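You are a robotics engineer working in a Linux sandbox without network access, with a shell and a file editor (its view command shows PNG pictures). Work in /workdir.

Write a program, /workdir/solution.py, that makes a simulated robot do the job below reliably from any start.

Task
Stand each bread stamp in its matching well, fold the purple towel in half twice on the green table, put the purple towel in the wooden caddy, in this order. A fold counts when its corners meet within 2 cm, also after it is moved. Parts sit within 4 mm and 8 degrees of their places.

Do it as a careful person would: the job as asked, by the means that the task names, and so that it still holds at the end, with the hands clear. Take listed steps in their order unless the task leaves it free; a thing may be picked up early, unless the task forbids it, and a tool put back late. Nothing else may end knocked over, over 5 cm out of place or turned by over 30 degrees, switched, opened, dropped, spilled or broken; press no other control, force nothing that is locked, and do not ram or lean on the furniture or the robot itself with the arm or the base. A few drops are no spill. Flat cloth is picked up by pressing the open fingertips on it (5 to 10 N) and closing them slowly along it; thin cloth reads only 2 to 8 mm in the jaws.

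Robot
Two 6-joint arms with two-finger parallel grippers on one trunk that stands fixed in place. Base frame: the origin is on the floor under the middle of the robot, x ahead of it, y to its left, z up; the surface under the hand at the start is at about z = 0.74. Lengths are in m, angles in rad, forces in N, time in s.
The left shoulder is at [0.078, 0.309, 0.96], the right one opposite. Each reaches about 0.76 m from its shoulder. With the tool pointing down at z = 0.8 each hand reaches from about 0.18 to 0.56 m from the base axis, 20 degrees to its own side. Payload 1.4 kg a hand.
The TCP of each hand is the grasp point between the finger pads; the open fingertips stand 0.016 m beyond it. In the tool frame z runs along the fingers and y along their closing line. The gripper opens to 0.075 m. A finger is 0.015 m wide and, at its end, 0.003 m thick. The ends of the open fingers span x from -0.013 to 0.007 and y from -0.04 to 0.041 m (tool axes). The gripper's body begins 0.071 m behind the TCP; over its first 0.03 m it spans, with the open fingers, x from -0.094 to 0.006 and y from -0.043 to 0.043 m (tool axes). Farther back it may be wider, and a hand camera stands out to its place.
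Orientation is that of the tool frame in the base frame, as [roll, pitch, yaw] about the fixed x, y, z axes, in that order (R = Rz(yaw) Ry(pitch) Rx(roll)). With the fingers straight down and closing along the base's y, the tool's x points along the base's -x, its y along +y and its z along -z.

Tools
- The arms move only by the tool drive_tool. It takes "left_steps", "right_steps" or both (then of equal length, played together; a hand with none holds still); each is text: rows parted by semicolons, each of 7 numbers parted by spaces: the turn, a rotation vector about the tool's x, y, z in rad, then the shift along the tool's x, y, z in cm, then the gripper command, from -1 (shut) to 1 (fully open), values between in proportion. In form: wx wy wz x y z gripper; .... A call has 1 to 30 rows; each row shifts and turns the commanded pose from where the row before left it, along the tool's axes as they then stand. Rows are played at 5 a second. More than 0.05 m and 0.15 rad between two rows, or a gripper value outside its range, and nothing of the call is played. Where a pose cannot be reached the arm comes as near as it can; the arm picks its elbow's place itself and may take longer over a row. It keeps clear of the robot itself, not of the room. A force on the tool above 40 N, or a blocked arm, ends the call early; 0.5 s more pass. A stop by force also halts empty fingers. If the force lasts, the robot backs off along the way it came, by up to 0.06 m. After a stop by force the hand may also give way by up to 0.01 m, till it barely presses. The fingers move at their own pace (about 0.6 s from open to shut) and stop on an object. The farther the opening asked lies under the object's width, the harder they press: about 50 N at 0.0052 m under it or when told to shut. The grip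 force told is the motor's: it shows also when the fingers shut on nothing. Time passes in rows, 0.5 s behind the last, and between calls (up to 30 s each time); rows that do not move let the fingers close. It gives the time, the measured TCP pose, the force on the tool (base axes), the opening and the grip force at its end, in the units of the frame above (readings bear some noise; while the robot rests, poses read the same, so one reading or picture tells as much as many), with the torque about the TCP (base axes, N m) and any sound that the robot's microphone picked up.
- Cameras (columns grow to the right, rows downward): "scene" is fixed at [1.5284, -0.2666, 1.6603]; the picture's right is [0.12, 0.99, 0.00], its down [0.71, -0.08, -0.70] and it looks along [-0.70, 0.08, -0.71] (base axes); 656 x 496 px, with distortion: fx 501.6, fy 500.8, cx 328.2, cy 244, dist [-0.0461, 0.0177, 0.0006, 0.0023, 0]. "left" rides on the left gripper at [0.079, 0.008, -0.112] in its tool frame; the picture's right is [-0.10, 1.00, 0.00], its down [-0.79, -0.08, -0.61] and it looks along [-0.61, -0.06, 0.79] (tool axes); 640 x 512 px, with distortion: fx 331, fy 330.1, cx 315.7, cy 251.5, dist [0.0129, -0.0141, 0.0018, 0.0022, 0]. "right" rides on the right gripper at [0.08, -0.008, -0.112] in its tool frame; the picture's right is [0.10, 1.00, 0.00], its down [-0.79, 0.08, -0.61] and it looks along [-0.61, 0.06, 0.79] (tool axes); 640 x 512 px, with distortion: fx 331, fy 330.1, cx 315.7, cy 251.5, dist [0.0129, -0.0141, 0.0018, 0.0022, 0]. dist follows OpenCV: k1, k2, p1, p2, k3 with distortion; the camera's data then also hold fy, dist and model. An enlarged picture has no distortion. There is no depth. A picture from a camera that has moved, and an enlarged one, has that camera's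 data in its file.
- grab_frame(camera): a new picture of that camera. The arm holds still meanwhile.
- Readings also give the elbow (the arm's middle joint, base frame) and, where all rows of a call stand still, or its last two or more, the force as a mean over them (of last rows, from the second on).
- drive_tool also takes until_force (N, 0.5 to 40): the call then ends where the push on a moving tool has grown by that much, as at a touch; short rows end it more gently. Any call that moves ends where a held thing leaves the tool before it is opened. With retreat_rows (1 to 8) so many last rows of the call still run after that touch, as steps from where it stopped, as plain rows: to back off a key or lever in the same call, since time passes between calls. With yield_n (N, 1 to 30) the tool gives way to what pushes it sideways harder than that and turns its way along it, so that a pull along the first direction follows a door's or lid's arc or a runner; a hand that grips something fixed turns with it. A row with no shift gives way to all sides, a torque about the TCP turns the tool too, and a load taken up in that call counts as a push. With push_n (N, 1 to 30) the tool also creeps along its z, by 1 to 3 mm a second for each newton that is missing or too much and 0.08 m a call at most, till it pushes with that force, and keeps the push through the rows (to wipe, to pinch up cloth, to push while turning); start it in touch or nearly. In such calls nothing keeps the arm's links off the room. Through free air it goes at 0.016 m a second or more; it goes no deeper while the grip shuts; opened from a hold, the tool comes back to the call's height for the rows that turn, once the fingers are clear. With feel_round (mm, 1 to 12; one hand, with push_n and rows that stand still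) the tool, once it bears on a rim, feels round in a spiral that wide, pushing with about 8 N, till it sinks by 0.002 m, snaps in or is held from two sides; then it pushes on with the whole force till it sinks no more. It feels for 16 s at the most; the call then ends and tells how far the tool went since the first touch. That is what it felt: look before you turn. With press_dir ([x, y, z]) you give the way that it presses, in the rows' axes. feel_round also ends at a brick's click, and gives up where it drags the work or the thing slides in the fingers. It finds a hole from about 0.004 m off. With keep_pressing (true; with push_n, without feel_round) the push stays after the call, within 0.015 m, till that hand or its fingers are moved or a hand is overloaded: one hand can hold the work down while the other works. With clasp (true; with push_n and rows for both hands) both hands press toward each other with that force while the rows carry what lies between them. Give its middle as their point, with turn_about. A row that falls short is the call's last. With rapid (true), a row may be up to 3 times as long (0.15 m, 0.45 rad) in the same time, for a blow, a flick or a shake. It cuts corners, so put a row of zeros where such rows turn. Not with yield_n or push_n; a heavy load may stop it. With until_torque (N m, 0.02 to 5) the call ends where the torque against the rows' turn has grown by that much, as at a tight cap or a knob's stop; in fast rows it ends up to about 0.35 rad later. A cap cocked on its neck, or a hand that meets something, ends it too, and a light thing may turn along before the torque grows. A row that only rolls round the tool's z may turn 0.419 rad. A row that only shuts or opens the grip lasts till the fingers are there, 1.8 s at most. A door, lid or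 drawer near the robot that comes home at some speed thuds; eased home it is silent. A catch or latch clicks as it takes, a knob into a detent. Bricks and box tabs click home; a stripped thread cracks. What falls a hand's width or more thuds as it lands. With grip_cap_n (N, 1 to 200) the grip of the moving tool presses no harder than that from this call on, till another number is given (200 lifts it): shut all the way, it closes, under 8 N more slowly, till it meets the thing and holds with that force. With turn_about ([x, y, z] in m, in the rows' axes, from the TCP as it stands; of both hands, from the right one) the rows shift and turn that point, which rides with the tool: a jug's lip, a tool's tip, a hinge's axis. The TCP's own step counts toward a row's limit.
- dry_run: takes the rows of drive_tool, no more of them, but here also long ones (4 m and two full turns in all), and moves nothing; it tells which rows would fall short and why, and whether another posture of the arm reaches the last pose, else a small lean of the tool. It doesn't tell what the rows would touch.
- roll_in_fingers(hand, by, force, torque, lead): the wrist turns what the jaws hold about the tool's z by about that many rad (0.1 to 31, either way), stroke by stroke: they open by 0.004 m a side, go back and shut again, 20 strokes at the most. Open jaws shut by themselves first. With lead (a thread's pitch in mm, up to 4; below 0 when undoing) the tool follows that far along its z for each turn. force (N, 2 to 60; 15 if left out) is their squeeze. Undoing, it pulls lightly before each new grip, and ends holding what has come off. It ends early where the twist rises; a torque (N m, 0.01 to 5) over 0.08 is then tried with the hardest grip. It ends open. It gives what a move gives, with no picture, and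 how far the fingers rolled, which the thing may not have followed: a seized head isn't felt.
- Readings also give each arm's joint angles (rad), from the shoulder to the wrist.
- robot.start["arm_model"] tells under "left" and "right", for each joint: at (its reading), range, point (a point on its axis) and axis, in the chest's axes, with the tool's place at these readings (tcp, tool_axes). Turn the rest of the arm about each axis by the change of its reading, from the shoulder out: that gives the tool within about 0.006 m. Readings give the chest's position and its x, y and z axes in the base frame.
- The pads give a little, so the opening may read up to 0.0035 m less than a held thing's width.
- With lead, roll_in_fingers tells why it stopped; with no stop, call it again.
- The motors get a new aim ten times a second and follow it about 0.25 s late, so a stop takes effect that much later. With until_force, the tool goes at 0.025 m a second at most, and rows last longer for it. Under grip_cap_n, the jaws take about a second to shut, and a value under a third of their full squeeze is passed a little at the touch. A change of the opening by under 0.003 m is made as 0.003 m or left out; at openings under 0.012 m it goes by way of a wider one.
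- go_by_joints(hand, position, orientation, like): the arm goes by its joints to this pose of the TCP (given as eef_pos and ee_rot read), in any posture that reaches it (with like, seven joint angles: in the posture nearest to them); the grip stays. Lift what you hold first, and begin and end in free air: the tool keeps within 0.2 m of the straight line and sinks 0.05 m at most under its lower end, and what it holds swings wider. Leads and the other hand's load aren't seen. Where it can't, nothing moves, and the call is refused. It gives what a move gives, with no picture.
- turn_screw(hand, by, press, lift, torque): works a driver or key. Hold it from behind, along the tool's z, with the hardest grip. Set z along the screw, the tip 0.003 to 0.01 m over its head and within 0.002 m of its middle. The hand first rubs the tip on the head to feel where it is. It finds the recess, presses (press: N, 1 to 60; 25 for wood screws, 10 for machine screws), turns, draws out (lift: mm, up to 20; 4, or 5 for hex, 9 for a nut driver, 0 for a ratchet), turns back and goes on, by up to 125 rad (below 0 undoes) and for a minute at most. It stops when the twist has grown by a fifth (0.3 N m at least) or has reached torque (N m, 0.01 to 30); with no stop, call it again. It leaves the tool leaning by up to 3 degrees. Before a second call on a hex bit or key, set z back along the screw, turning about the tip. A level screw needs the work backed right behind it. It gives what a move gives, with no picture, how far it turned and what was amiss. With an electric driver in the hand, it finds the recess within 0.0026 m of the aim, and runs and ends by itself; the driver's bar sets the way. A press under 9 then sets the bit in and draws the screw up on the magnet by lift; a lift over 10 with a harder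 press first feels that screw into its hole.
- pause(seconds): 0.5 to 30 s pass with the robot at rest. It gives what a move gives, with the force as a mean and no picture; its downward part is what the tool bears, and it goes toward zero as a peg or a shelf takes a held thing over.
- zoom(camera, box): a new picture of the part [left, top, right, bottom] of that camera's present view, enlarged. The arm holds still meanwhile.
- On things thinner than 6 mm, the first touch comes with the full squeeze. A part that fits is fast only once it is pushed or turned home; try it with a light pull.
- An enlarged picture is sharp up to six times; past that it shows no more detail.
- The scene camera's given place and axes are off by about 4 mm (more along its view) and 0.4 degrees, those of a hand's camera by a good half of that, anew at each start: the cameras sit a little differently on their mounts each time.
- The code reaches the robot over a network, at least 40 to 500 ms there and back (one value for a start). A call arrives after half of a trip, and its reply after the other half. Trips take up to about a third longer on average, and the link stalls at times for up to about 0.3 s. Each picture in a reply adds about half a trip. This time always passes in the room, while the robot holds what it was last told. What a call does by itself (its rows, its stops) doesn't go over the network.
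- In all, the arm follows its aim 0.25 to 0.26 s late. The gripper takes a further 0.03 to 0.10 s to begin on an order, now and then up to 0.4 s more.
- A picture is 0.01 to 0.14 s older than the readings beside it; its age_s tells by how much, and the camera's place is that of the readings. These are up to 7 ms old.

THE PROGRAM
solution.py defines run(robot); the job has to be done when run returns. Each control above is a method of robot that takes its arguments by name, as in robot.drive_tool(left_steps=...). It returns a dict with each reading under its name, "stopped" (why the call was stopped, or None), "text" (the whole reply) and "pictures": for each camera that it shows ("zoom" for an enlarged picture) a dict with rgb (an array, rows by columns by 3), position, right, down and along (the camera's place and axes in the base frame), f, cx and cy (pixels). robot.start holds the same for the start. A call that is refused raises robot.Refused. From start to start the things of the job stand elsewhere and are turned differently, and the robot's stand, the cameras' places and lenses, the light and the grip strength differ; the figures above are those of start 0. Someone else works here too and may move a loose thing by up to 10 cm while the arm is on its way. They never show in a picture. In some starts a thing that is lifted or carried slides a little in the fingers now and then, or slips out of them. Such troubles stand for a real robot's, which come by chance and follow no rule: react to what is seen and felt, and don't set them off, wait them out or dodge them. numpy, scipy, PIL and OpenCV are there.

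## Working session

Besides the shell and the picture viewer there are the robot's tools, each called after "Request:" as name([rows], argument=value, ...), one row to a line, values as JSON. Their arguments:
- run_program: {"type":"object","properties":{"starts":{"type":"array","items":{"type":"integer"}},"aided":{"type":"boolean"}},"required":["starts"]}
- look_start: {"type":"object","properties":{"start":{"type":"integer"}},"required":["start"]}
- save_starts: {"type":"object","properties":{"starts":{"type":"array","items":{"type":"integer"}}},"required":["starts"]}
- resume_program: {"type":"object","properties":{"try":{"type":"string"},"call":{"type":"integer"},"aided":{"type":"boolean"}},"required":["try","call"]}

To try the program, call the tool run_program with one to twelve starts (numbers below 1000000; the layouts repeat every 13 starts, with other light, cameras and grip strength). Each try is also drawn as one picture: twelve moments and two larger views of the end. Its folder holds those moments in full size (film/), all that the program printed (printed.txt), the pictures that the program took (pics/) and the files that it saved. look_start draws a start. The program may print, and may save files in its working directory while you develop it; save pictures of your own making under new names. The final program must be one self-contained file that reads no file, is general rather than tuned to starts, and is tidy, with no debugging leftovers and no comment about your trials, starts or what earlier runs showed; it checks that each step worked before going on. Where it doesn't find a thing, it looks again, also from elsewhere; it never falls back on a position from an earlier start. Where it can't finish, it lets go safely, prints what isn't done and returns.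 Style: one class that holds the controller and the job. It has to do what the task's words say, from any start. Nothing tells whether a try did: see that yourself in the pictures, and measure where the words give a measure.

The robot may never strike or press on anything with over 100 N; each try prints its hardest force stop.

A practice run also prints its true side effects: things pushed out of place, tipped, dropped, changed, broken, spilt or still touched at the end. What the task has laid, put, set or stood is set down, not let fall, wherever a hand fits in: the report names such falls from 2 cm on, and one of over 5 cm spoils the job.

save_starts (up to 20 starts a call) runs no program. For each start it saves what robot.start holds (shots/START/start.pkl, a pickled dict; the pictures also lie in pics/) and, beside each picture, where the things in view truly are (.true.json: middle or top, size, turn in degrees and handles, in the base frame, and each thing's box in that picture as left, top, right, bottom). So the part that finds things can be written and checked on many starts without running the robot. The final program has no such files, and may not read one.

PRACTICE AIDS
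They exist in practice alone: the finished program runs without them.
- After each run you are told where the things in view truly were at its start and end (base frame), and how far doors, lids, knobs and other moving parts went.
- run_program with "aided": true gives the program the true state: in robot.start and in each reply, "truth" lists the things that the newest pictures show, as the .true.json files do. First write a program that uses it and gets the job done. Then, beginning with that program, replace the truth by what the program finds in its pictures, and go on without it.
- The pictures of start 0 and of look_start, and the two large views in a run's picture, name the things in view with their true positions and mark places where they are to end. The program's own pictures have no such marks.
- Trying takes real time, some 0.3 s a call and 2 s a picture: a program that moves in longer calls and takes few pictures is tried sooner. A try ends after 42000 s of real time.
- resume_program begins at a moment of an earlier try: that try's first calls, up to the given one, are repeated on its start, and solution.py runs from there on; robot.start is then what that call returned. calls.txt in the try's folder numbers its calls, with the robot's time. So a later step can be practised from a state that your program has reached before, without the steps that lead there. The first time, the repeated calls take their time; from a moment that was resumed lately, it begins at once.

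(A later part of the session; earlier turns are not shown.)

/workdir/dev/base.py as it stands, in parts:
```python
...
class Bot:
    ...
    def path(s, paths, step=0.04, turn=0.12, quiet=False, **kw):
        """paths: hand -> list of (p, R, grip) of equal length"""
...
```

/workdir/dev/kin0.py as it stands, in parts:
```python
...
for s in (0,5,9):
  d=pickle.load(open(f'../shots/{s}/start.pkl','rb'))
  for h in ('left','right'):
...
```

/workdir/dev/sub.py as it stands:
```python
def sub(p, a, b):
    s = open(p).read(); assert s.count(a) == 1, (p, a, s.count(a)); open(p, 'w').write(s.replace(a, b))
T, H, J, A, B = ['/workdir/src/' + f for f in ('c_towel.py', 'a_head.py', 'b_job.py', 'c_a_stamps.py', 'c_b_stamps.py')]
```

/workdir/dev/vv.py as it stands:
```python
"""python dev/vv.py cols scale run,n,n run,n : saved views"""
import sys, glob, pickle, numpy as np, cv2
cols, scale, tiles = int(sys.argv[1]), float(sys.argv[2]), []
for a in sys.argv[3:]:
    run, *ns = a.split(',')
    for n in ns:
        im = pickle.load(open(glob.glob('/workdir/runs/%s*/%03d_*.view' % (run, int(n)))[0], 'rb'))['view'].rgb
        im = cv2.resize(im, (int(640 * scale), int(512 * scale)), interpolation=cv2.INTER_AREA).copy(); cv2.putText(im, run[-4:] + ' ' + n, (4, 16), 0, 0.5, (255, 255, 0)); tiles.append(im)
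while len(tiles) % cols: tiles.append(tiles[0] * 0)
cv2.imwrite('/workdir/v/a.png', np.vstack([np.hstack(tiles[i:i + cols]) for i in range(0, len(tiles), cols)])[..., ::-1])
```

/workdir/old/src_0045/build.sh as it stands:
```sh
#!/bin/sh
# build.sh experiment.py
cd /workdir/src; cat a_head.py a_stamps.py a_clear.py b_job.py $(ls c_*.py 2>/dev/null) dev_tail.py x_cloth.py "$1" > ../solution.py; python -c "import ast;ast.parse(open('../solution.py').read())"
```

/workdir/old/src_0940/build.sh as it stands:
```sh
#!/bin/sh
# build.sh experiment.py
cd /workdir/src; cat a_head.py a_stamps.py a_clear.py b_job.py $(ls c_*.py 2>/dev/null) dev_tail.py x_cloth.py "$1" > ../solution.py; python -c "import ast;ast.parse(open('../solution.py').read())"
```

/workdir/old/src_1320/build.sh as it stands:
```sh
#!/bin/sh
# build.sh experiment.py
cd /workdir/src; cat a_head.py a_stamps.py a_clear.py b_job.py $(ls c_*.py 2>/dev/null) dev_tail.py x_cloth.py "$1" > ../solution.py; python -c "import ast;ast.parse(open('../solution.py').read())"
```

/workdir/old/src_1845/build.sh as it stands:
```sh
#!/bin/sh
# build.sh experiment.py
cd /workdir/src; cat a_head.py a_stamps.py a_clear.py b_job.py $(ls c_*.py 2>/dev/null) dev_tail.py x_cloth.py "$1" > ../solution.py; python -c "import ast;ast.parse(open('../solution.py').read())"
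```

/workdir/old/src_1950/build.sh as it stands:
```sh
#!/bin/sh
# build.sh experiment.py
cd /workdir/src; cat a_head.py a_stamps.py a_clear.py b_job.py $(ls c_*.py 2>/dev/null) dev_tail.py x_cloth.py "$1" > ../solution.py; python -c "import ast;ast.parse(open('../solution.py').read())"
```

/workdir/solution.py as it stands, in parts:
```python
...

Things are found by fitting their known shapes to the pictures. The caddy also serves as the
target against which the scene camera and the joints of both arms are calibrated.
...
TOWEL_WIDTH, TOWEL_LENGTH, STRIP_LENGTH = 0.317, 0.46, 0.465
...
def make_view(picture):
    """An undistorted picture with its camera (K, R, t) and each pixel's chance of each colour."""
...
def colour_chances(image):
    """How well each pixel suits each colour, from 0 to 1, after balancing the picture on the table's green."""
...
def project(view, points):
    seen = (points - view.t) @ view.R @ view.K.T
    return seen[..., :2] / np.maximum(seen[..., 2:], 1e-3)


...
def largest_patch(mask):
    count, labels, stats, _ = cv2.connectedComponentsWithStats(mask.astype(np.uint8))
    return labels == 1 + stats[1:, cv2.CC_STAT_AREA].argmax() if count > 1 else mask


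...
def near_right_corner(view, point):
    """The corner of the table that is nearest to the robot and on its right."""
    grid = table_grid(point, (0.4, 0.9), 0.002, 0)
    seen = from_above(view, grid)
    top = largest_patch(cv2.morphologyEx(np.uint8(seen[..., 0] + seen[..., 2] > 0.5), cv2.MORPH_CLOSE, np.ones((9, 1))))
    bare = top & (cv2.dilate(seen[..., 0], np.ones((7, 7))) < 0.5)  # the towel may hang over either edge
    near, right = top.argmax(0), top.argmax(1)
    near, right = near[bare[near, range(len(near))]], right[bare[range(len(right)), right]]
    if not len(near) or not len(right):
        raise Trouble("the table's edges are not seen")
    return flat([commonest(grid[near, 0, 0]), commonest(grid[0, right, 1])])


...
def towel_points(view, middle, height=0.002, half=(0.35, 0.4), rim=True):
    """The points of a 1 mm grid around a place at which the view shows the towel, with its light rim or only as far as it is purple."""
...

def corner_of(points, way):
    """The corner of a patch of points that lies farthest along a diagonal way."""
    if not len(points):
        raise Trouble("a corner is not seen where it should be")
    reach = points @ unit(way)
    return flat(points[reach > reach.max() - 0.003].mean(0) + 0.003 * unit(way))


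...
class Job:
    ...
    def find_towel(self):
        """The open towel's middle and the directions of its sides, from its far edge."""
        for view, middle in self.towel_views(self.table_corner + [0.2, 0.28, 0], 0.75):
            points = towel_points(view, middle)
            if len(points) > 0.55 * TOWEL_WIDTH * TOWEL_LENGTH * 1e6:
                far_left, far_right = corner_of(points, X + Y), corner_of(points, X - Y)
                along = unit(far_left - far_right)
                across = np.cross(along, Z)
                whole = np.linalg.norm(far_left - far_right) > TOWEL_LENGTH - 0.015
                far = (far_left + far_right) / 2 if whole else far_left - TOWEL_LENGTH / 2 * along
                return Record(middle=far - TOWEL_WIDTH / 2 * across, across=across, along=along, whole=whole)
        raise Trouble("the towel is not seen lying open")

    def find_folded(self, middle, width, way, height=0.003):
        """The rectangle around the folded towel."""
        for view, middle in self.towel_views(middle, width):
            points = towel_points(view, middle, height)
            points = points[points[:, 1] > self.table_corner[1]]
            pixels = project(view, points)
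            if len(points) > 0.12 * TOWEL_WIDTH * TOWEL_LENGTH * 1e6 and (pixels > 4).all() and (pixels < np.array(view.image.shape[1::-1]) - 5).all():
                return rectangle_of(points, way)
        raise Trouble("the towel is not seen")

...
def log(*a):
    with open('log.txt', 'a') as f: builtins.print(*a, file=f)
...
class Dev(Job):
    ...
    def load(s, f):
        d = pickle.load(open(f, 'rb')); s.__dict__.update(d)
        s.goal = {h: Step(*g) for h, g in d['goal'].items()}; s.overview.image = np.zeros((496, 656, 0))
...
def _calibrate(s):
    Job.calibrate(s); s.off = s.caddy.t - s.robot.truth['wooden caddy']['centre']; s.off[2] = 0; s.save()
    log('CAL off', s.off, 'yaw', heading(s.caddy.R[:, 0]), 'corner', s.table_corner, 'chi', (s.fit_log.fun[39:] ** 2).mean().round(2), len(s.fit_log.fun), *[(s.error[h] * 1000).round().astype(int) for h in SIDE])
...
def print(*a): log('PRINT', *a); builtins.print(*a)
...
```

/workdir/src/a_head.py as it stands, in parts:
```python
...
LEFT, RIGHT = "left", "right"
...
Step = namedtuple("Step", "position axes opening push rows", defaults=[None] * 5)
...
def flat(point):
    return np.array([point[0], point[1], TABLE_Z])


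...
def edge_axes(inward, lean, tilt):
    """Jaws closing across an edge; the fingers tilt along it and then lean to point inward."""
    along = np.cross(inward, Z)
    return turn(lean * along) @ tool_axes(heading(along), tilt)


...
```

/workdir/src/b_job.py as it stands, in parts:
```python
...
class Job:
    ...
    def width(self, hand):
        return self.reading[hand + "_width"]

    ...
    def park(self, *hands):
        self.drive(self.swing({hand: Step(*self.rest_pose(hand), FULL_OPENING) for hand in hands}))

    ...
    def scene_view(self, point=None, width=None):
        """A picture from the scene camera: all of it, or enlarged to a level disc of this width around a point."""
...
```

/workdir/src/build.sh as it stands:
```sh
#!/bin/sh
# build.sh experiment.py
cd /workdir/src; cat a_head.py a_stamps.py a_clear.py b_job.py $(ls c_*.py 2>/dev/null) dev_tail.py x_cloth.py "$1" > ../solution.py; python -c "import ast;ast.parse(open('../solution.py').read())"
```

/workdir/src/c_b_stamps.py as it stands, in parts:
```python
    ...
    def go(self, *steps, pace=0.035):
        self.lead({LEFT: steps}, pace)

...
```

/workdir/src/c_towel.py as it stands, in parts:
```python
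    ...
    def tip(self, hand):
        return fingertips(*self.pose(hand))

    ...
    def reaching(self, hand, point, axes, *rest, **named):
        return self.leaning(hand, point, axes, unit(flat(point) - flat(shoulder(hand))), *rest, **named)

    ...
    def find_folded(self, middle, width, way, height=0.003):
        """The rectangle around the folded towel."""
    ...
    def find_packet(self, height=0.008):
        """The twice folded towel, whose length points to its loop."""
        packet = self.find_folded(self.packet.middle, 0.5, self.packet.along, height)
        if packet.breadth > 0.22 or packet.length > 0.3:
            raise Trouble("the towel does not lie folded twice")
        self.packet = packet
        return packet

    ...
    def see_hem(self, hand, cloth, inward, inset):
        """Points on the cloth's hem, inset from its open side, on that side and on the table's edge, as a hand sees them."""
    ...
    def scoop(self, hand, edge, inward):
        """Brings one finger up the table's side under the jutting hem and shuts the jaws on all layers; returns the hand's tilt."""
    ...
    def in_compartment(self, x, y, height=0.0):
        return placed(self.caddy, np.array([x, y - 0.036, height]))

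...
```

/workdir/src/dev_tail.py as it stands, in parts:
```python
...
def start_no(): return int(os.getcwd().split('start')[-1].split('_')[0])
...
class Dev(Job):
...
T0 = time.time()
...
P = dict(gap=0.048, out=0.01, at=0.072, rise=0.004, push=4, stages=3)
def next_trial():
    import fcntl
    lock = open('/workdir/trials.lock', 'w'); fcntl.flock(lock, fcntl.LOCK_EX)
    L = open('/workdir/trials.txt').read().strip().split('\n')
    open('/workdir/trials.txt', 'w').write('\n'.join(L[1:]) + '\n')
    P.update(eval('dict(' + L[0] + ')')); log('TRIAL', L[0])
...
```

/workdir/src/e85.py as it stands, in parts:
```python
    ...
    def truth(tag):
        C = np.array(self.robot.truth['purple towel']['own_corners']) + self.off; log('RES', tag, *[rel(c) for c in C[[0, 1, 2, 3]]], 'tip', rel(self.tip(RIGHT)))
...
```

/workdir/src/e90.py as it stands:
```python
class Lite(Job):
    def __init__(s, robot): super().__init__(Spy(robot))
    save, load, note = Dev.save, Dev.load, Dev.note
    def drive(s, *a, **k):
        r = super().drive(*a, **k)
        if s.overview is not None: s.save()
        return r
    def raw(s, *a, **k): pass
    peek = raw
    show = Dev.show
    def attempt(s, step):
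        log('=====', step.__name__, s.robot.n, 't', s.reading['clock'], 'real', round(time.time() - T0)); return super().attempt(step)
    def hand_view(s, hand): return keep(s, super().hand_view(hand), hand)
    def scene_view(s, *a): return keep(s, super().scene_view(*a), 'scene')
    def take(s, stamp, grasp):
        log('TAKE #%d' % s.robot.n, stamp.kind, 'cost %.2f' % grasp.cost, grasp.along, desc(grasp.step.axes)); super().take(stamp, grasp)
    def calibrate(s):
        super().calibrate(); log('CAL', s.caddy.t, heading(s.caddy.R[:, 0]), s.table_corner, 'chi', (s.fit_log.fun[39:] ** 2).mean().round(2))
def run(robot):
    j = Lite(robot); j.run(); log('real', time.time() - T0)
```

View /workdir/v/a.png

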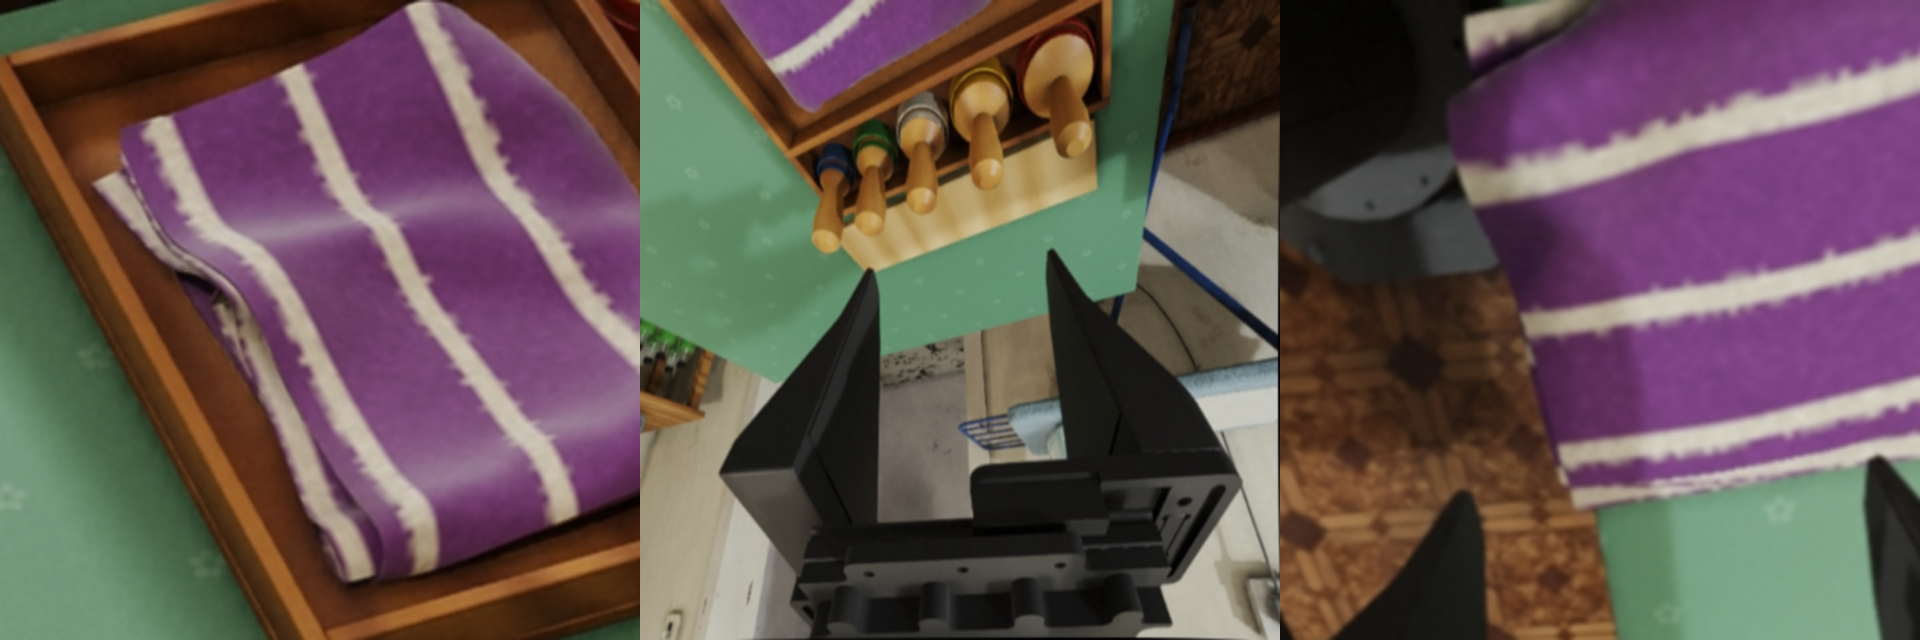

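```bash
cd /workdir; python - <<'E'
exec(open('/workdir/dev/sub.py').read())
sub(H, '''    top = largest_patch(cv2.morphologyEx(np.uint8(seen[..., 0] + seen[..., 2] > 0.5), cv2.MORPH_CLOSE, np.ones((9, 1))))
''', '''    top = cv2.morphologyEx(np.uint8(seen[..., 0] + seen[..., 2] > 0.5), cv2.MORPH_CLOSE, np.ones((9, 1)))
    top = largest_patch(cv2.morphologyEx(top, cv2.MORPH_OPEN, np.ones((1, 41)), borderValue=0))  # the legs of other furniture may be green too
''')
sub(H, '''def corner_of(points, way):''', '''def wholly_seen(view, points):
    """Whether a patch of points stays clear of the picture's borders."""
    pixels = project(view, points)
    return (pixels > 4).all() and (pixels < np.array(view.image.shape[1::-1]) - 5).all()


def corner_of(points, way):''')
sub(T, '''            pixels = project(view, points)
            if len(points) > 0.12 * TOWEL_WIDTH * TOWEL_LENGTH * 1e6 and (pixels > 4).all() and (pixels < np.array(view.image.shape[1::-1]) - 5).all():
''', '''            if len(points) > 0.12 * TOWEL_WIDTH * TOWEL_LENGTH * 1e6 and wholly_seen(view, points):
''')
sub(T, '''            if len(points) > 0.55 * TOWEL_WIDTH * TOWEL_LENGTH * 1e6:
''', '''            if len(points) > 0.55 * TOWEL_WIDTH * TOWEL_LENGTH * 1e6 and wholly_seen(view, points):
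''')
E
sh src/build.sh e90.py; cat > dev/c2.py <<'E'
import sys, pickle, glob, json
sys.path.insert(0, '/workdir')
from solution import *
out = []
for f in sorted(glob.glob('/workdir/runs/1[7-9]*/021_scene.view')):
    d = pickle.load(open(f, 'rb')); v = d['view']; v.image = np.float32(v.rgb); v.chance = colour_chances(v.image)
    if v.K[0, 0] > 700 or d['caddy'] is None: continue
    c = near_right_corner(v, d['caddy'].t); out.append((c - d['caddy'].t)[:2] * 1000 + [200, 720])
print(len(out), np.round(out).astype(int).tolist())
out = []
for f in sorted(glob.glob('/workdir/shots/*/start.pkl')):
    s = pickle.load(open(f, 'rb')); v = make_view(s['pictures']['scene'])
    tr = json.load(open(glob.glob(f.replace('start.pkl', 'pics/*scene*true.json'))[0])); tr = tr if isinstance(tr, list) else tr['things']
    c = np.array([t['centre'] for t in tr if t['name'] == 'wooden caddy' and 'centre' in t][0]); c[2] = 0.74
    out.append((near_right_corner(v, c) - c)[:2] * 1000 + [200, 720])
print(len(out), np.round(out).astype(int).tolist())
# is the open towel wholly in the first enlarged view?
n = bad = 0
for log_ in sorted(glob.glob('/workdir/runs/1[89]*/log.txt')):
    m = re.search(r'===== fold_lengthwise (\d+)', open(log_).read())
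    if not m: continue
    fs = glob.glob(log_.replace('log.txt', '%03d_scene.view' % (int(m[1]) + 1)))
    if not fs: continue
    d = pickle.load(open(fs[0], 'rb')); v = d['view']; v.image = np.float32(v.rgb); v.chance = colour_chances(v.image)
    p = towel_points(v, d['corner'] + [0.2, 0.28, 0]); n += 1
    if not wholly_seen(v, p): print('cut', log_)
print(n)
E
python dev/c2.py; cat dev/ends.py
```

```text
63 [[-4, -2], [-4, -3], [2, -1], [1, 1], [-1, 1], [-3, 1], [1, -2], [-1, 0], [0, -2], [2, 0], [-4, -3], [-8, -8], [-2, 0], [-9, -13], [1, 1], [-1, 1], [-3, 1], [-1, -1], [0, -2], [2, 0], [-2, 0], [-2, -4], [0, 1], [-1, 0], [1, -2], [-3, -10], [-3, -4], [-3, 2], [1, -2], [1, 1], [3, 3], [-11, -13], [2, -1], [-1, 1], [4, 1], [0, 1], [-3, 3], [2, -1], [2, 2], [3, 0], [-3, 2], [1, -2], [1, -1], [-10, -13], [-8, -8], [-1, 1], [1, 1], [2, 2], [-3, -5], [-2, -2], [-9, -9], [1, -10], [-4, -1], [1, 0], [-4, 1], [-2, -2], [-3, -6], [-2, 0], [-2, 1], [-5, -3], [-8, 1], [-3, -2], [1, -6]]
40 [[4, -8], [-15, 0], [-1, 12], [-14, -5], [0, 2], [-2, -2], [28, 5], [-3, 1], [-10, -2], [17, 7], [14, 1], [-4, -3], [-12, 4], [6, 2], [11, 2], [-15, 1], [23, 5], [-11, 8], [3, 12], [-8, 0], [1, -5], [-3, -9], [7, -3], [5, 6], [8, -6], [-5, -1], [-7, -6], [5, -3], [-12, 2], [2, -1], [8, 4], [25, -1], [1, -10], [9, -19], [-7, 6], [14, 22], [-27, 0], [-11, -4], [-3, 10], [30, 2]]
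cut /workdir/runs/195_start1057/log.txt
48
"""python dev/ends.py '<pasted corners>' : spread of four corners"""
import sys, numpy as np
for a in sys.argv[1:]:
    C = np.array(eval(a)); print(np.round(1000 * np.linalg.norm(C[:, None] - C[None], axis=2).max(), 1), (1000 * (C[:0:-1] - C[0])).round().astype(int).tolist())
```

```bash
cd /workdir; cat > src/e98.py <<'E'
import glob
def run(robot):
    RUN = sorted(glob.glob('/workdir/runs/195_start%d/' % start_no()))[0]
    def old(f):
        v = pickle.load(open(f, 'rb'))['view']; v.image = np.float32(v.rgb); v.chance = colour_chances(v.image); return v
    n = int(re.findall(r'#(\d+) caddy_share', open(RUN + 'log.txt').read().split('===== stow_towel')[1])[0])
    j = Dev(robot); j.load(RUN + '%03d_state.pkl' % (n - 2)); j.off = np.zeros(3); j.verbose = 1
    next_trial()
    j.scene_view = lambda *a: old(RUN + '%03d_scene.view' % (n - 3)); j.look_at = lambda *a, **k: old(RUN + '%03d_left.view' % (n - 1))
    packet = Job.find_packet.__get__(j)
    j.find_folded = Job.find_folded.__get__(j); packet = packet(); hem = j.see_hem(LEFT, packet, X, 0.055)
    del j.scene_view, j.look_at, j.find_folded
    def look(tag):
        j.scene_view(j.in_compartment(0, -0.05, 0.05), 0.6); t = j.robot.truth['purple towel']; C = np.array(t['own_corners']); o = j.in_compartment(0, 0)
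        log('RES', tag, 'tip', ((j.tip(LEFT) - o) * 1000).round().astype(int), 'mid', ((t['centre'] - o) * 1000).round().astype(int), *((C - o) * 1000).round().astype(int), 'max', round(1000 * np.linalg.norm(C[:, None] - C[None], axis=2).max()), 'w', j.width(LEFT))
    look('start'); j.raw = lambda *a: None
    tilt = j.scoop(LEFT, hem.edge, X); look('shut')
    start = flat(j.tip(LEFT))
    aside = (hem.side - start) @ packet.across - 0.082
    log('RES bite', (start - hem.grip) @ X, 'aside', aside, 'tilt', tilt)
    held = lambda point, lean: j.reaching(LEFT, point, edge_axes(X, lean, tilt))
    over = lambda x, y, height, lean=0.7: held(j.in_compartment(x, y + aside, height), lean)
    j.go(held(start + [0.015, 0, 0.04], 0.45), held(start + [0.05, 0, 0.13], 0.55), held(start + [0.1, 0, 0.21], 0.6), held(start + [0.13, 0, 0.285], 0.6), pace=0.028)
    j.go(over(0.113, -0.02, 0.285), Step(rows=2), pace=0.028); look('over')
    j.go(over(0.113, -0.02, 0.23), over(0.075, 0, 0.19), over(0.023, 0.035, 0.14), over(-0.027, 0.05, 0.095), Step(rows=1), pace=0.02); look('low')
    for name, steps in eval(P.get('path', '0')) or (('down', [over(-0.057, 0.03, 0.06), Step(rows=1), over(-0.075, -0.006, 0.03), Step(rows=1)]),
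                        ('out', [Step(opening=0.018, rows=3), over(-0.114, -0.003, 0.04), over(-0.126, 0, 0.12, 0.5)])):
        j.go(*steps, pace=0.02); look(name)
    j.park(LEFT); look('end')
    p = j.scene_view(j.in_compartment(0, 0), 0.36); log('real', time.time() - T0)
E
sh src/build.sh e98.py; printf 'a=0\na=0\na=0\n' > trials.txt; grep -A200 "===== stow" runs/195_start1059/log.txt | grep caddy_share | head -1;  grep -A200 "===== stow" runs/195_start1054/log.txt | grep caddy_share | head -1
```

```text
  note #186 caddy_share 0.8984 moved [ 0.0001 -0.0001  0.    ] shift [ 0 -2] score 0.676800012588501
  note #200 caddy_share 0.9245 moved [0.0001 0.0001 0.    ] shift [0 2] score 0.8215000033378601
```

Request:
resume_program(try="195_start1055", call=199, aided=true)

```text
start 1055: the program crashed; ended at 392 s after 2 calls; force stops 0; side effects: none; picture: runs/196_start1055/film.png
truly, at the start (base frame, m): wooden caddy middle [0.47, 0.19, 0.755], turned 90.0 degrees; smallest bread stamp middle [0.493, 0.374, 0.796], turned -91.0 degrees; small bread stamp middle [0.628, 0.4, 0.796], turned 91.0 degrees; medium bread stamp middle [0.335, 0.413, 0.796], turned -56.0 degrees; large bread stamp middle [0.475, 0.545, 0.759], turned 2.0 degrees; largest bread stamp middle [0.557, 0.398, 0.796], turned 91.0 degrees; purple towel middle [0.407, -0.353, 0.736], its own corners [[0.596, -0.141, 0.741], [0.281, -0.103, 0.742], [0.254, -0.528, 0.69], [0.537, -0.535, 0.675]], 93% lying open; green table top [0.67, 0.07, 0.74], turned 90.0 degrees; wooden caddy top [0.47, 0.154, 0.748], turned 90.0 degrees; stamp board middle [0.493, 0.397, 0.745], turned 91.0 degrees
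truly, at the end (base frame, m): wooden caddy middle [0.47, 0.19, 0.755], turned 90.0 degrees; smallest bread stamp middle [0.586, 0.291, 0.794], turned -61.0 degrees; small bread stamp middle [0.54, 0.292, 0.794], turned 53.0 degrees; medium bread stamp middle [0.488, 0.291, 0.794], turned -105.0 degrees; large bread stamp middle [0.431, 0.29, 0.794], turned -13.0 degrees; largest bread stamp middle [0.367, 0.29, 0.794], turned 28.0 degrees; purple towel middle [0.369, -0.057, 0.745], its own corners [[0.264, -0.139, 0.741], [0.264, -0.145, 0.743], [0.261, -0.133, 0.744], [0.264, -0.132, 0.746]], 26% lying open; green table top [0.67, 0.07, 0.74], turned 90.0 degrees; wooden caddy top [0.47, 0.154, 0.748], turned 90.0 degrees; press beam middle [0.318, -0.01, 0.386], turned 90.0 degrees
truly, parts that move: iron heat dial turns from 0 (shut) to 270 (open) degrees: 0 at the start, 0 to 0 on the way, 0 at the end; noodle machine crank turns from 0 (shut) to 360 (open) degrees: -0 at the start, -0 to -0 on the way, -0 at the end
Traceback (most recent call last):
  File "solution.py", line 1926, in run
    tilt = j.scoop(LEFT, hem.edge, X); look('shut')
  File "solution.py", line 1628, in scoop
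    self.travel(hand, around[0])
    ~~~~~~~~~~~^^^^^^^^^^^^^^^^^
  File "solution.py", line 1189, in travel
    self.lead({hand: min(routes, key=lambda route: route[0])[1][1:]}, 0.028 if self.held else 0.04)
    ~~~~~~~~~^^^^^^^^^^^^^^^^^^^^^^^^^^^^^^^^^^^^^^^^^^^^^^^^^^^^^^^^^^^^^^^^^^^^^^^^^^^^^^^^^^^^^^
  File "solution.py", line 800, in lead
    stop = self.drive(plans, pace)
  File "solution.py", line 1795, in drive
    if s.overview is not None: s.save()
                               ~~~~~~^^
  File "solution.py", line 1810, in save
    pickle.dump({k: v for k, v in s.__dict__.items() if k not in ('robot', 'reading', 'fit_log') and not k.startswith('overview')} | dict(goal={h: tuple(g) for h, g in s.goal.items()}, overview=Record(K=s.overview.K, R=s.overview.R, t=s.overview.t, image=np.zeros((*s.overview.image.shape[:2], 0)))), open('%03d_' % s.robot.n + name, 'wb'))
    ~~~~~~~~~~~^^^^^^^^^^^^^^^^^^^^^^^^^^^^^^^^^^^^^^^^^^^^^^^^^^^^^^^^^^^^^^^^^^^^^^^^^^^^^^^^^^^^^^^^^^^^^^^^^^^^^^^^^^^^^^^^^^^^^^^^^^^^^^^^^^^^^^^^^^^^^^^^^^^^^^^^^^^^^^^^^^^^^^^^^^^^^^^^^^^^^^^^^^^^^^^^^^^^^^^^^^^^^^^^^^^^^^^^^^^^^^^^^^^^^^^^^^^^^^^^^^^^^^^^^^^^^^^^^^^^^^^^^^^^^^^^^^^^^^^^^^^^^^^^^^^^^^^^^^^^^^^^^^^^^^^^^^^^^^^^^^^^^
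AttributeError: Can't get local object 'run.<locals>.<lambda>'
```

```bash
cd /workdir; grep RES $(ls -dtr runs/* | tail -1)/log.txt
```

```text
RES start tip [-167 -222  138] mid [-102 -212    5] [-207 -294    1] [-207 -300    3] [-210 -288    4] [-207 -287    6] max 13 w 0.0745
```

```bash
cd /workdir; sed -i 's/; j.verbose = 1$//; s/; j.raw = lambda \*a: None//' src/e98.py; sh src/build.sh e98.py
```

```text
(no output)
```

Request:
resume_program(try="195_start1055", call=199, aided=true)

```text
start 1055: the program ran to its end; ended at 420 s after 18 calls; force stops 0; side effects: none; picture: runs/197_start1055/film.png
truly, at the start (base frame, m): wooden caddy middle [0.47, 0.19, 0.755], turned 90.0 degrees; smallest bread stamp middle [0.493, 0.374, 0.796], turned -91.0 degrees; small bread stamp middle [0.628, 0.4, 0.796], turned 91.0 degrees; medium bread stamp middle [0.335, 0.413, 0.796], turned -56.0 degrees; large bread stamp middle [0.475, 0.545, 0.759], turned 2.0 degrees; largest bread stamp middle [0.557, 0.398, 0.796], turned 91.0 degrees; purple towel middle [0.407, -0.353, 0.736], its own corners [[0.596, -0.141, 0.741], [0.281, -0.103, 0.742], [0.254, -0.528, 0.69], [0.537, -0.535, 0.675]], 93% lying open; green table top [0.67, 0.07, 0.74], turned 90.0 degrees; wooden caddy top [0.47, 0.154, 0.748], turned 90.0 degrees; stamp board middle [0.493, 0.397, 0.745], turned 91.0 degrees
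truly, at the end (base frame, m): wooden caddy middle [0.47, 0.19, 0.755], turned 90.0 degrees; smallest bread stamp middle [0.586, 0.291, 0.794], turned -61.0 degrees; small bread stamp middle [0.54, 0.292, 0.794], turned 53.0 degrees; medium bread stamp middle [0.488, 0.291, 0.794], turned -105.0 degrees; large bread stamp middle [0.431, 0.29, 0.794], turned -13.0 degrees; largest bread stamp middle [0.367, 0.29, 0.794], turned 28.0 degrees; purple towel middle [0.474, 0.156, 0.752], its own corners [[0.366, 0.078, 0.749], [0.366, 0.072, 0.751], [0.365, 0.082, 0.752], [0.368, 0.08, 0.755]], 26% lying open; green table top [0.67, 0.07, 0.74], turned 90.0 degrees; wooden caddy top [0.47, 0.154, 0.748], turned 90.0 degrees; stamp board middle [0.493, 0.397, 0.745], turned 91.0 degrees
```

```bash
cd /workdir; grep RES $(ls -dtr runs/* | tail -1)/log.txt; ls $(ls -dtr runs/* | tail -1)/*.view | xargs -n1 basename | tr '\n' ' '
```

```text
RES start tip [-167 -222  138] mid [-102 -212    5] [-207 -294    1] [-207 -300    3] [-210 -288    4] [-207 -287    6] max 13 w 0.0745
RES shut tip [-198 -256   16] mid [-116 -217    7] [-221 -293    9] [-214 -302   16] [-210 -294   32] [-206 -293   38] max 33 w 0.0041
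RES bite 0.018863230512636497 aside -0.03312110648706107 tilt 0.27
RES over tip [109 -49 284] mid [120 -27 196] [ 78 -93 280] [  82 -100  282] [ 90 -94 301] [ 91 -92 306] max 29 w 0.0041
RES low tip [-30  19  92] mid [27 27 39] [-62 -18  94] [-56 -28  91] [-48 -22 110] [-47 -20 116] max 28 w 0.0041
RES down tip [-78 -34  31] mid [ 3  0 16] [-101  -75   23] [-96 -84  32] [-94 -75  47] [-94 -72  53] max 31 w 0.0041
RES out tip [-125  -31  119] mid [ 3  1 12] [-105  -77    9] [-105  -83   11] [-106  -73   12] [-103  -75   15] max 10 w 0.0179
RES end tip [-226  271  304] mid [ 3  1 12] [-105  -77    9] [-105  -83   11] [-106  -73   12] [-103  -75   15] max 10 w 0.075
001_scene.view 006_scene.view 009_scene.view 011_scene.view 013_scene.view 015_scene.view 017_scene.view 018_scene.view 
```

```bash
cd /workdir/dev; python vv.py 3 0.95 197_start1055,6,9,11,13,15,18
```

```text
(no output)
```

View /workdir/v/a.png

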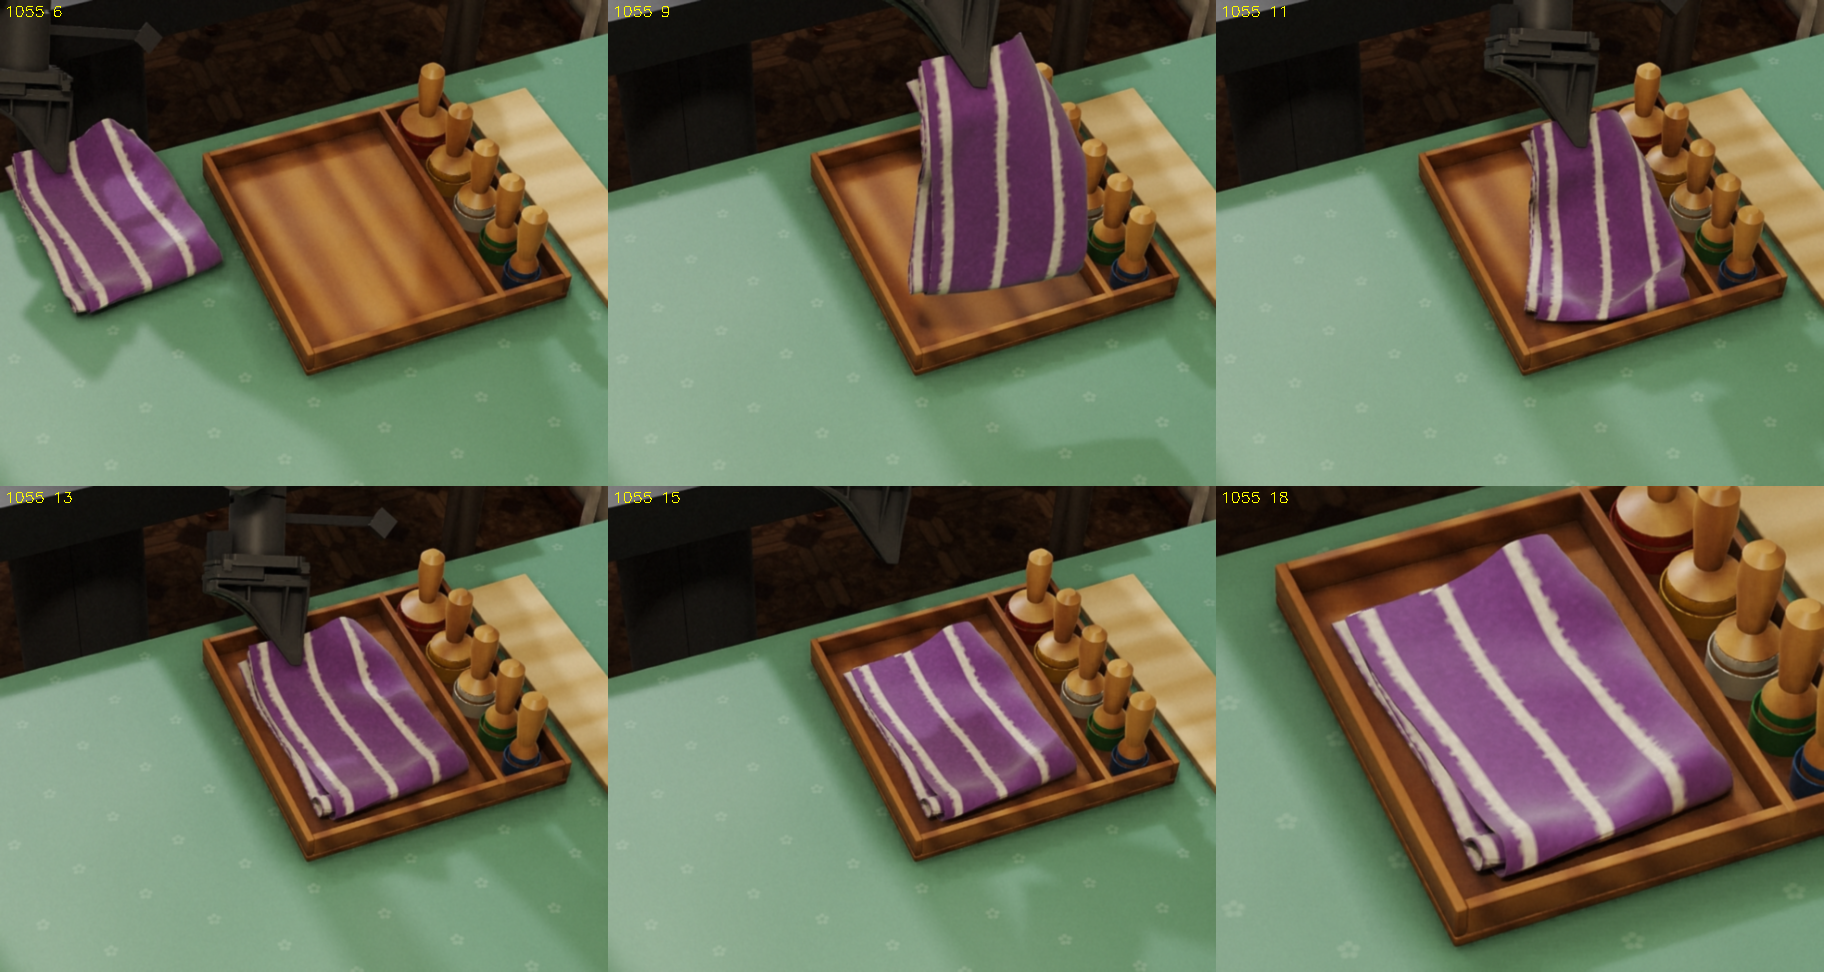

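```bash
cd /workdir; python - <<'E'
s = open('src/e98.py').read()
a = s.index("    look('start')")
s = s[:a] + '''    tilt = j.scoop(LEFT, hem.edge, X)
    start = flat(j.tip(LEFT))
    aside = (hem.side - start) @ packet.across - 0.082
    held = lambda point, lean: j.reaching(LEFT, point, edge_axes(X, lean, tilt))
    over = lambda x, y, height, lean=0.7: held(j.in_compartment(x, y + aside, height), lean)
    dx, e = P.get('dx', 0), P.get('e', 0)
    j.go(held(start + [0.015, 0, 0.04], 0.45), held(start + [0.05, 0, 0.13], 0.55), held(start + [0.1, 0, 0.21], 0.6), held(start + [0.13, 0, 0.285], 0.6), pace=0.028)
    j.go(over(0.113 + dx, -0.02, 0.285), Step(rows=P.get('wait', 2)), pace=0.028)
    j.go(over(0.113 + dx, -0.02, 0.23), over(0.075 + dx, 0, 0.19), over(0.023, 0.035, 0.14), over(-0.027, 0.05, 0.095), Step(rows=1), pace=0.02)
    j.go(over(-0.057 - e / 2, 0.03, 0.06), Step(rows=1), over(-0.075 - e, -0.006, 0.03), Step(rows=1), pace=0.02); look('down')
    j.go(Step(opening=0.018, rows=3), over(-0.114 - e, -0.003, 0.04 + e / 4), over(-0.126 - e, 0, 0.12, 0.5), pace=0.02); look('out')
    log('real', time.time() - T0)
'''
open('src/e98.py', 'w').write(s)
E
sh src/build.sh e98.py; printf 'dx=0\ndx=-0.015\ndx=-0.015,e=0.013\ne=0.013\na=0\n' > trials.txt
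```

```text
(no output)
```

Request:
resume_program(try="195_start1055", call=199, aided=true)

```text
start 1055: the program ran to its end; ended at 415 s after 12 calls; force stops 0; side effects: none; picture: runs/198_start1055/film.png
truly, at the start (base frame, m): wooden caddy middle [0.47, 0.19, 0.755], turned 90.0 degrees; smallest bread stamp middle [0.493, 0.374, 0.796], turned -91.0 degrees; small bread stamp middle [0.628, 0.4, 0.796], turned 91.0 degrees; medium bread stamp middle [0.335, 0.413, 0.796], turned -56.0 degrees; large bread stamp middle [0.475, 0.545, 0.759], turned 2.0 degrees; largest bread stamp middle [0.557, 0.398, 0.796], turned 91.0 degrees; purple towel middle [0.407, -0.353, 0.736], its own corners [[0.596, -0.141, 0.741], [0.281, -0.103, 0.742], [0.254, -0.528, 0.69], [0.537, -0.535, 0.675]], 93% lying open; green table top [0.67, 0.07, 0.74], turned 90.0 degrees; wooden caddy top [0.47, 0.154, 0.748], turned 90.0 degrees; stamp board middle [0.493, 0.397, 0.745], turned 91.0 degrees
truly, at the end (base frame, m): wooden caddy middle [0.47, 0.19, 0.755], turned 90.0 degrees; smallest bread stamp middle [0.586, 0.291, 0.794], turned -61.0 degrees; small bread stamp middle [0.54, 0.292, 0.794], turned 53.0 degrees; medium bread stamp middle [0.488, 0.291, 0.794], turned -105.0 degrees; large bread stamp middle [0.431, 0.29, 0.794], turned -13.0 degrees; largest bread stamp middle [0.367, 0.29, 0.794], turned 28.0 degrees; purple towel middle [0.474, 0.151, 0.752], its own corners [[0.367, 0.073, 0.749], [0.365, 0.067, 0.751], [0.366, 0.078, 0.752], [0.368, 0.076, 0.755]], 26% lying open; green table top [0.67, 0.07, 0.74], turned 90.0 degrees; wooden caddy top [0.47, 0.154, 0.748], turned 90.0 degrees; stamp board middle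 [0.493, 0.397, 0.745], turned 91.0 degrees
```

Request:
resume_program(try="195_start1055", call=199, aided=true)

```text
start 1055: the program ran to its end; ended at 413 s after 11 calls; force stops 0; side effects: none; picture: runs/199_start1055/film.png
truly, at the start (base frame, m): wooden caddy middle [0.47, 0.19, 0.755], turned 90.0 degrees; smallest bread stamp middle [0.493, 0.374, 0.796], turned -91.0 degrees; small bread stamp middle [0.628, 0.4, 0.796], turned 91.0 degrees; medium bread stamp middle [0.335, 0.413, 0.796], turned -56.0 degrees; large bread stamp middle [0.475, 0.545, 0.759], turned 2.0 degrees; largest bread stamp middle [0.557, 0.398, 0.796], turned 91.0 degrees; purple towel middle [0.407, -0.353, 0.736], its own corners [[0.596, -0.141, 0.741], [0.281, -0.103, 0.742], [0.254, -0.528, 0.69], [0.537, -0.535, 0.675]], 93% lying open; green table top [0.67, 0.07, 0.74], turned 90.0 degrees; wooden caddy top [0.47, 0.154, 0.748], turned 90.0 degrees; stamp board middle [0.493, 0.397, 0.745], turned 91.0 degrees
truly, at the end (base frame, m): wooden caddy middle [0.47, 0.19, 0.755], turned 90.0 degrees; smallest bread stamp middle [0.586, 0.291, 0.794], turned -61.0 degrees; small bread stamp middle [0.54, 0.292, 0.794], turned 53.0 degrees; medium bread stamp middle [0.488, 0.291, 0.794], turned -105.0 degrees; large bread stamp middle [0.431, 0.29, 0.794], turned -13.0 degrees; largest bread stamp middle [0.367, 0.29, 0.794], turned 28.0 degrees; purple towel middle [0.474, 0.142, 0.756], its own corners [[0.358, 0.086, 0.749], [0.359, 0.077, 0.75], [0.36, 0.085, 0.752], [0.365, 0.082, 0.754]], 25% lying open; green table top [0.67, 0.07, 0.74], turned 90.0 degrees; wooden caddy top [0.47, 0.154, 0.748], turned 90.0 degrees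; stamp board middle [0.493, 0.397, 0.745], turned 91.0 degrees
```

```bash
cd /workdir; for d in $(ls -dtr runs/* | tail -2); do grep "RES\|TRIAL\|real" $d/log.txt; done
```

```text
TRIAL dx=0
RES down tip [-77 -38  29] mid [ 4 -4 16] [-99 -81  27] [-97 -88  35] [-94 -77  47] [-93 -77  49] max 23 w 0.0041
RES out tip [-126  -35  118] mid [ 3 -4 12] [-104  -82    9] [-106  -88   11] [-105  -77   12] [-103  -79   15] max 11 w 0.0179
real 219.40912055969238
TRIAL dx=-0.015
RES down tip [-76 -37  32] mid [  4 -14  18] [-106  -73   25] [-101  -84   33] [-96 -75  46] [-92 -76  53] max 31 w 0.0041
RES out tip [-126  -31  119] mid [  3 -13  16] [-113  -69    9] [-112  -78   10] [-111  -70   12] [-106  -73   14] max 9 w 0.0182
real 182.74421882629395
```

```bash
cd /workdir/dev; python vv.py 2 1.0 198_start1055,10,12 199_start1055,9,11; ls ../runs/195_start1055/film
```

```text
00_0s.png
01_25s.png
02_46s.png
03_81s.png
04_99s.png
05_128s.png
06_153s.png
07_202s.png
08_241s.png
09_301s.png
10_353s.png
11_434s.png
```

View /workdir/v/a.png

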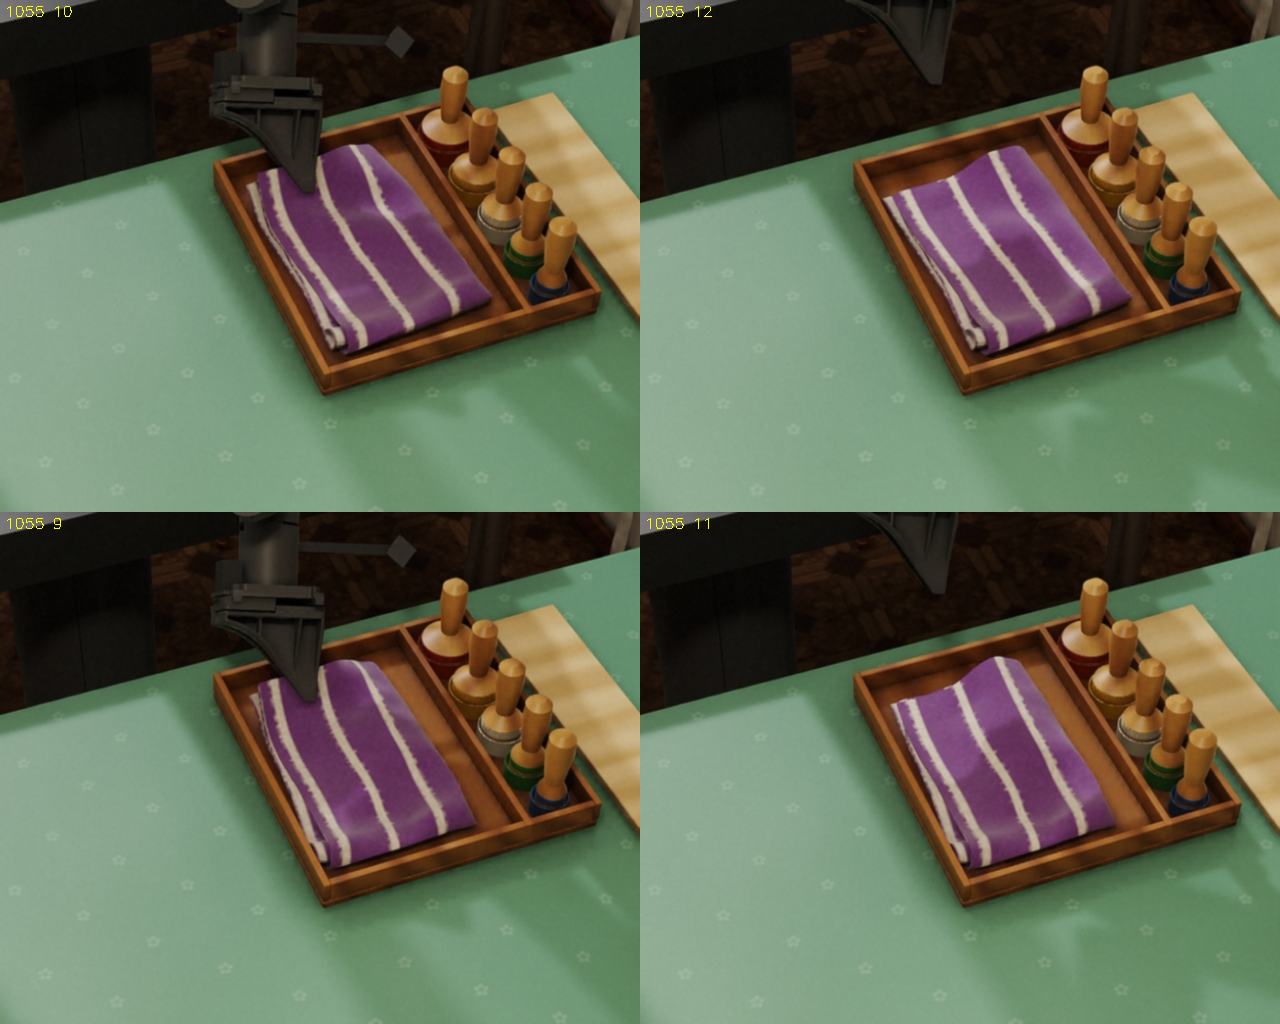

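```bash
cd /workdir; python - <<'E'
s = open('src/e98.py').read()
s = s.replace("dx, e = P.get('dx', 0), P.get('e', 0)", "dx, e, dy, ey = P.get('dx', 0), P.get('e', 0), P.get('dy', 0), P.get('ey', 0)")
s = s.replace("0.113 + dx, -0.02,", "0.113 + dx, -0.02 + dy,").replace("0.075 + dx, 0,", "0.075 + dx, dy,").replace("-0.075 - e, -0.006,", "-0.075 - e, -0.006 + ey,").replace("-0.114 - e, -0.003,", "-0.114 - e, -0.003 + ey,")
s = s.replace("pace=0.02); look('down')", "pace=0.02)")
open('src/e98.py', 'w').write(s)
E
sh src/build.sh e98.py; printf 'dx=-0.01,dy=0.012\ndx=-0.01,dy=0.012,e=0.013\ne=0.013\na=0\n' > trials.txt
```

```text
(no output)
```

Request:
resume_program(try="195_start1055", call=199, aided=true)

```text
start 1055: the program ran to its end; ended at 413 s after 10 calls; force stops 0; side effects: none; picture: runs/200_start1055/film.png
truly, at the start (base frame, m): wooden caddy middle [0.47, 0.19, 0.755], turned 90.0 degrees; smallest bread stamp middle [0.493, 0.374, 0.796], turned -91.0 degrees; small bread stamp middle [0.628, 0.4, 0.796], turned 91.0 degrees; medium bread stamp middle [0.335, 0.413, 0.796], turned -56.0 degrees; large bread stamp middle [0.475, 0.545, 0.759], turned 2.0 degrees; largest bread stamp middle [0.557, 0.398, 0.796], turned 91.0 degrees; purple towel middle [0.407, -0.353, 0.736], its own corners [[0.596, -0.141, 0.741], [0.281, -0.103, 0.742], [0.254, -0.528, 0.69], [0.537, -0.535, 0.675]], 93% lying open; green table top [0.67, 0.07, 0.74], turned 90.0 degrees; wooden caddy top [0.47, 0.154, 0.748], turned 90.0 degrees; stamp board middle [0.493, 0.397, 0.745], turned 91.0 degrees
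truly, at the end (base frame, m): wooden caddy middle [0.47, 0.19, 0.755], turned 90.0 degrees; smallest bread stamp middle [0.586, 0.291, 0.794], turned -61.0 degrees; small bread stamp middle [0.54, 0.292, 0.794], turned 53.0 degrees; medium bread stamp middle [0.488, 0.291, 0.794], turned -105.0 degrees; large bread stamp middle [0.431, 0.29, 0.794], turned -13.0 degrees; largest bread stamp middle [0.367, 0.29, 0.794], turned 28.0 degrees; purple towel middle [0.467, 0.156, 0.754], its own corners [[0.358, 0.091, 0.749], [0.365, 0.071, 0.757], [0.364, 0.084, 0.763], [0.366, 0.083, 0.765]], 26% lying open; green table top [0.67, 0.07, 0.74], turned 90.0 degrees; wooden caddy top [0.47, 0.154, 0.748], turned 90.0 degrees; stamp board middle [0.493, 0.397, 0.745], turned 91.0 degrees
```

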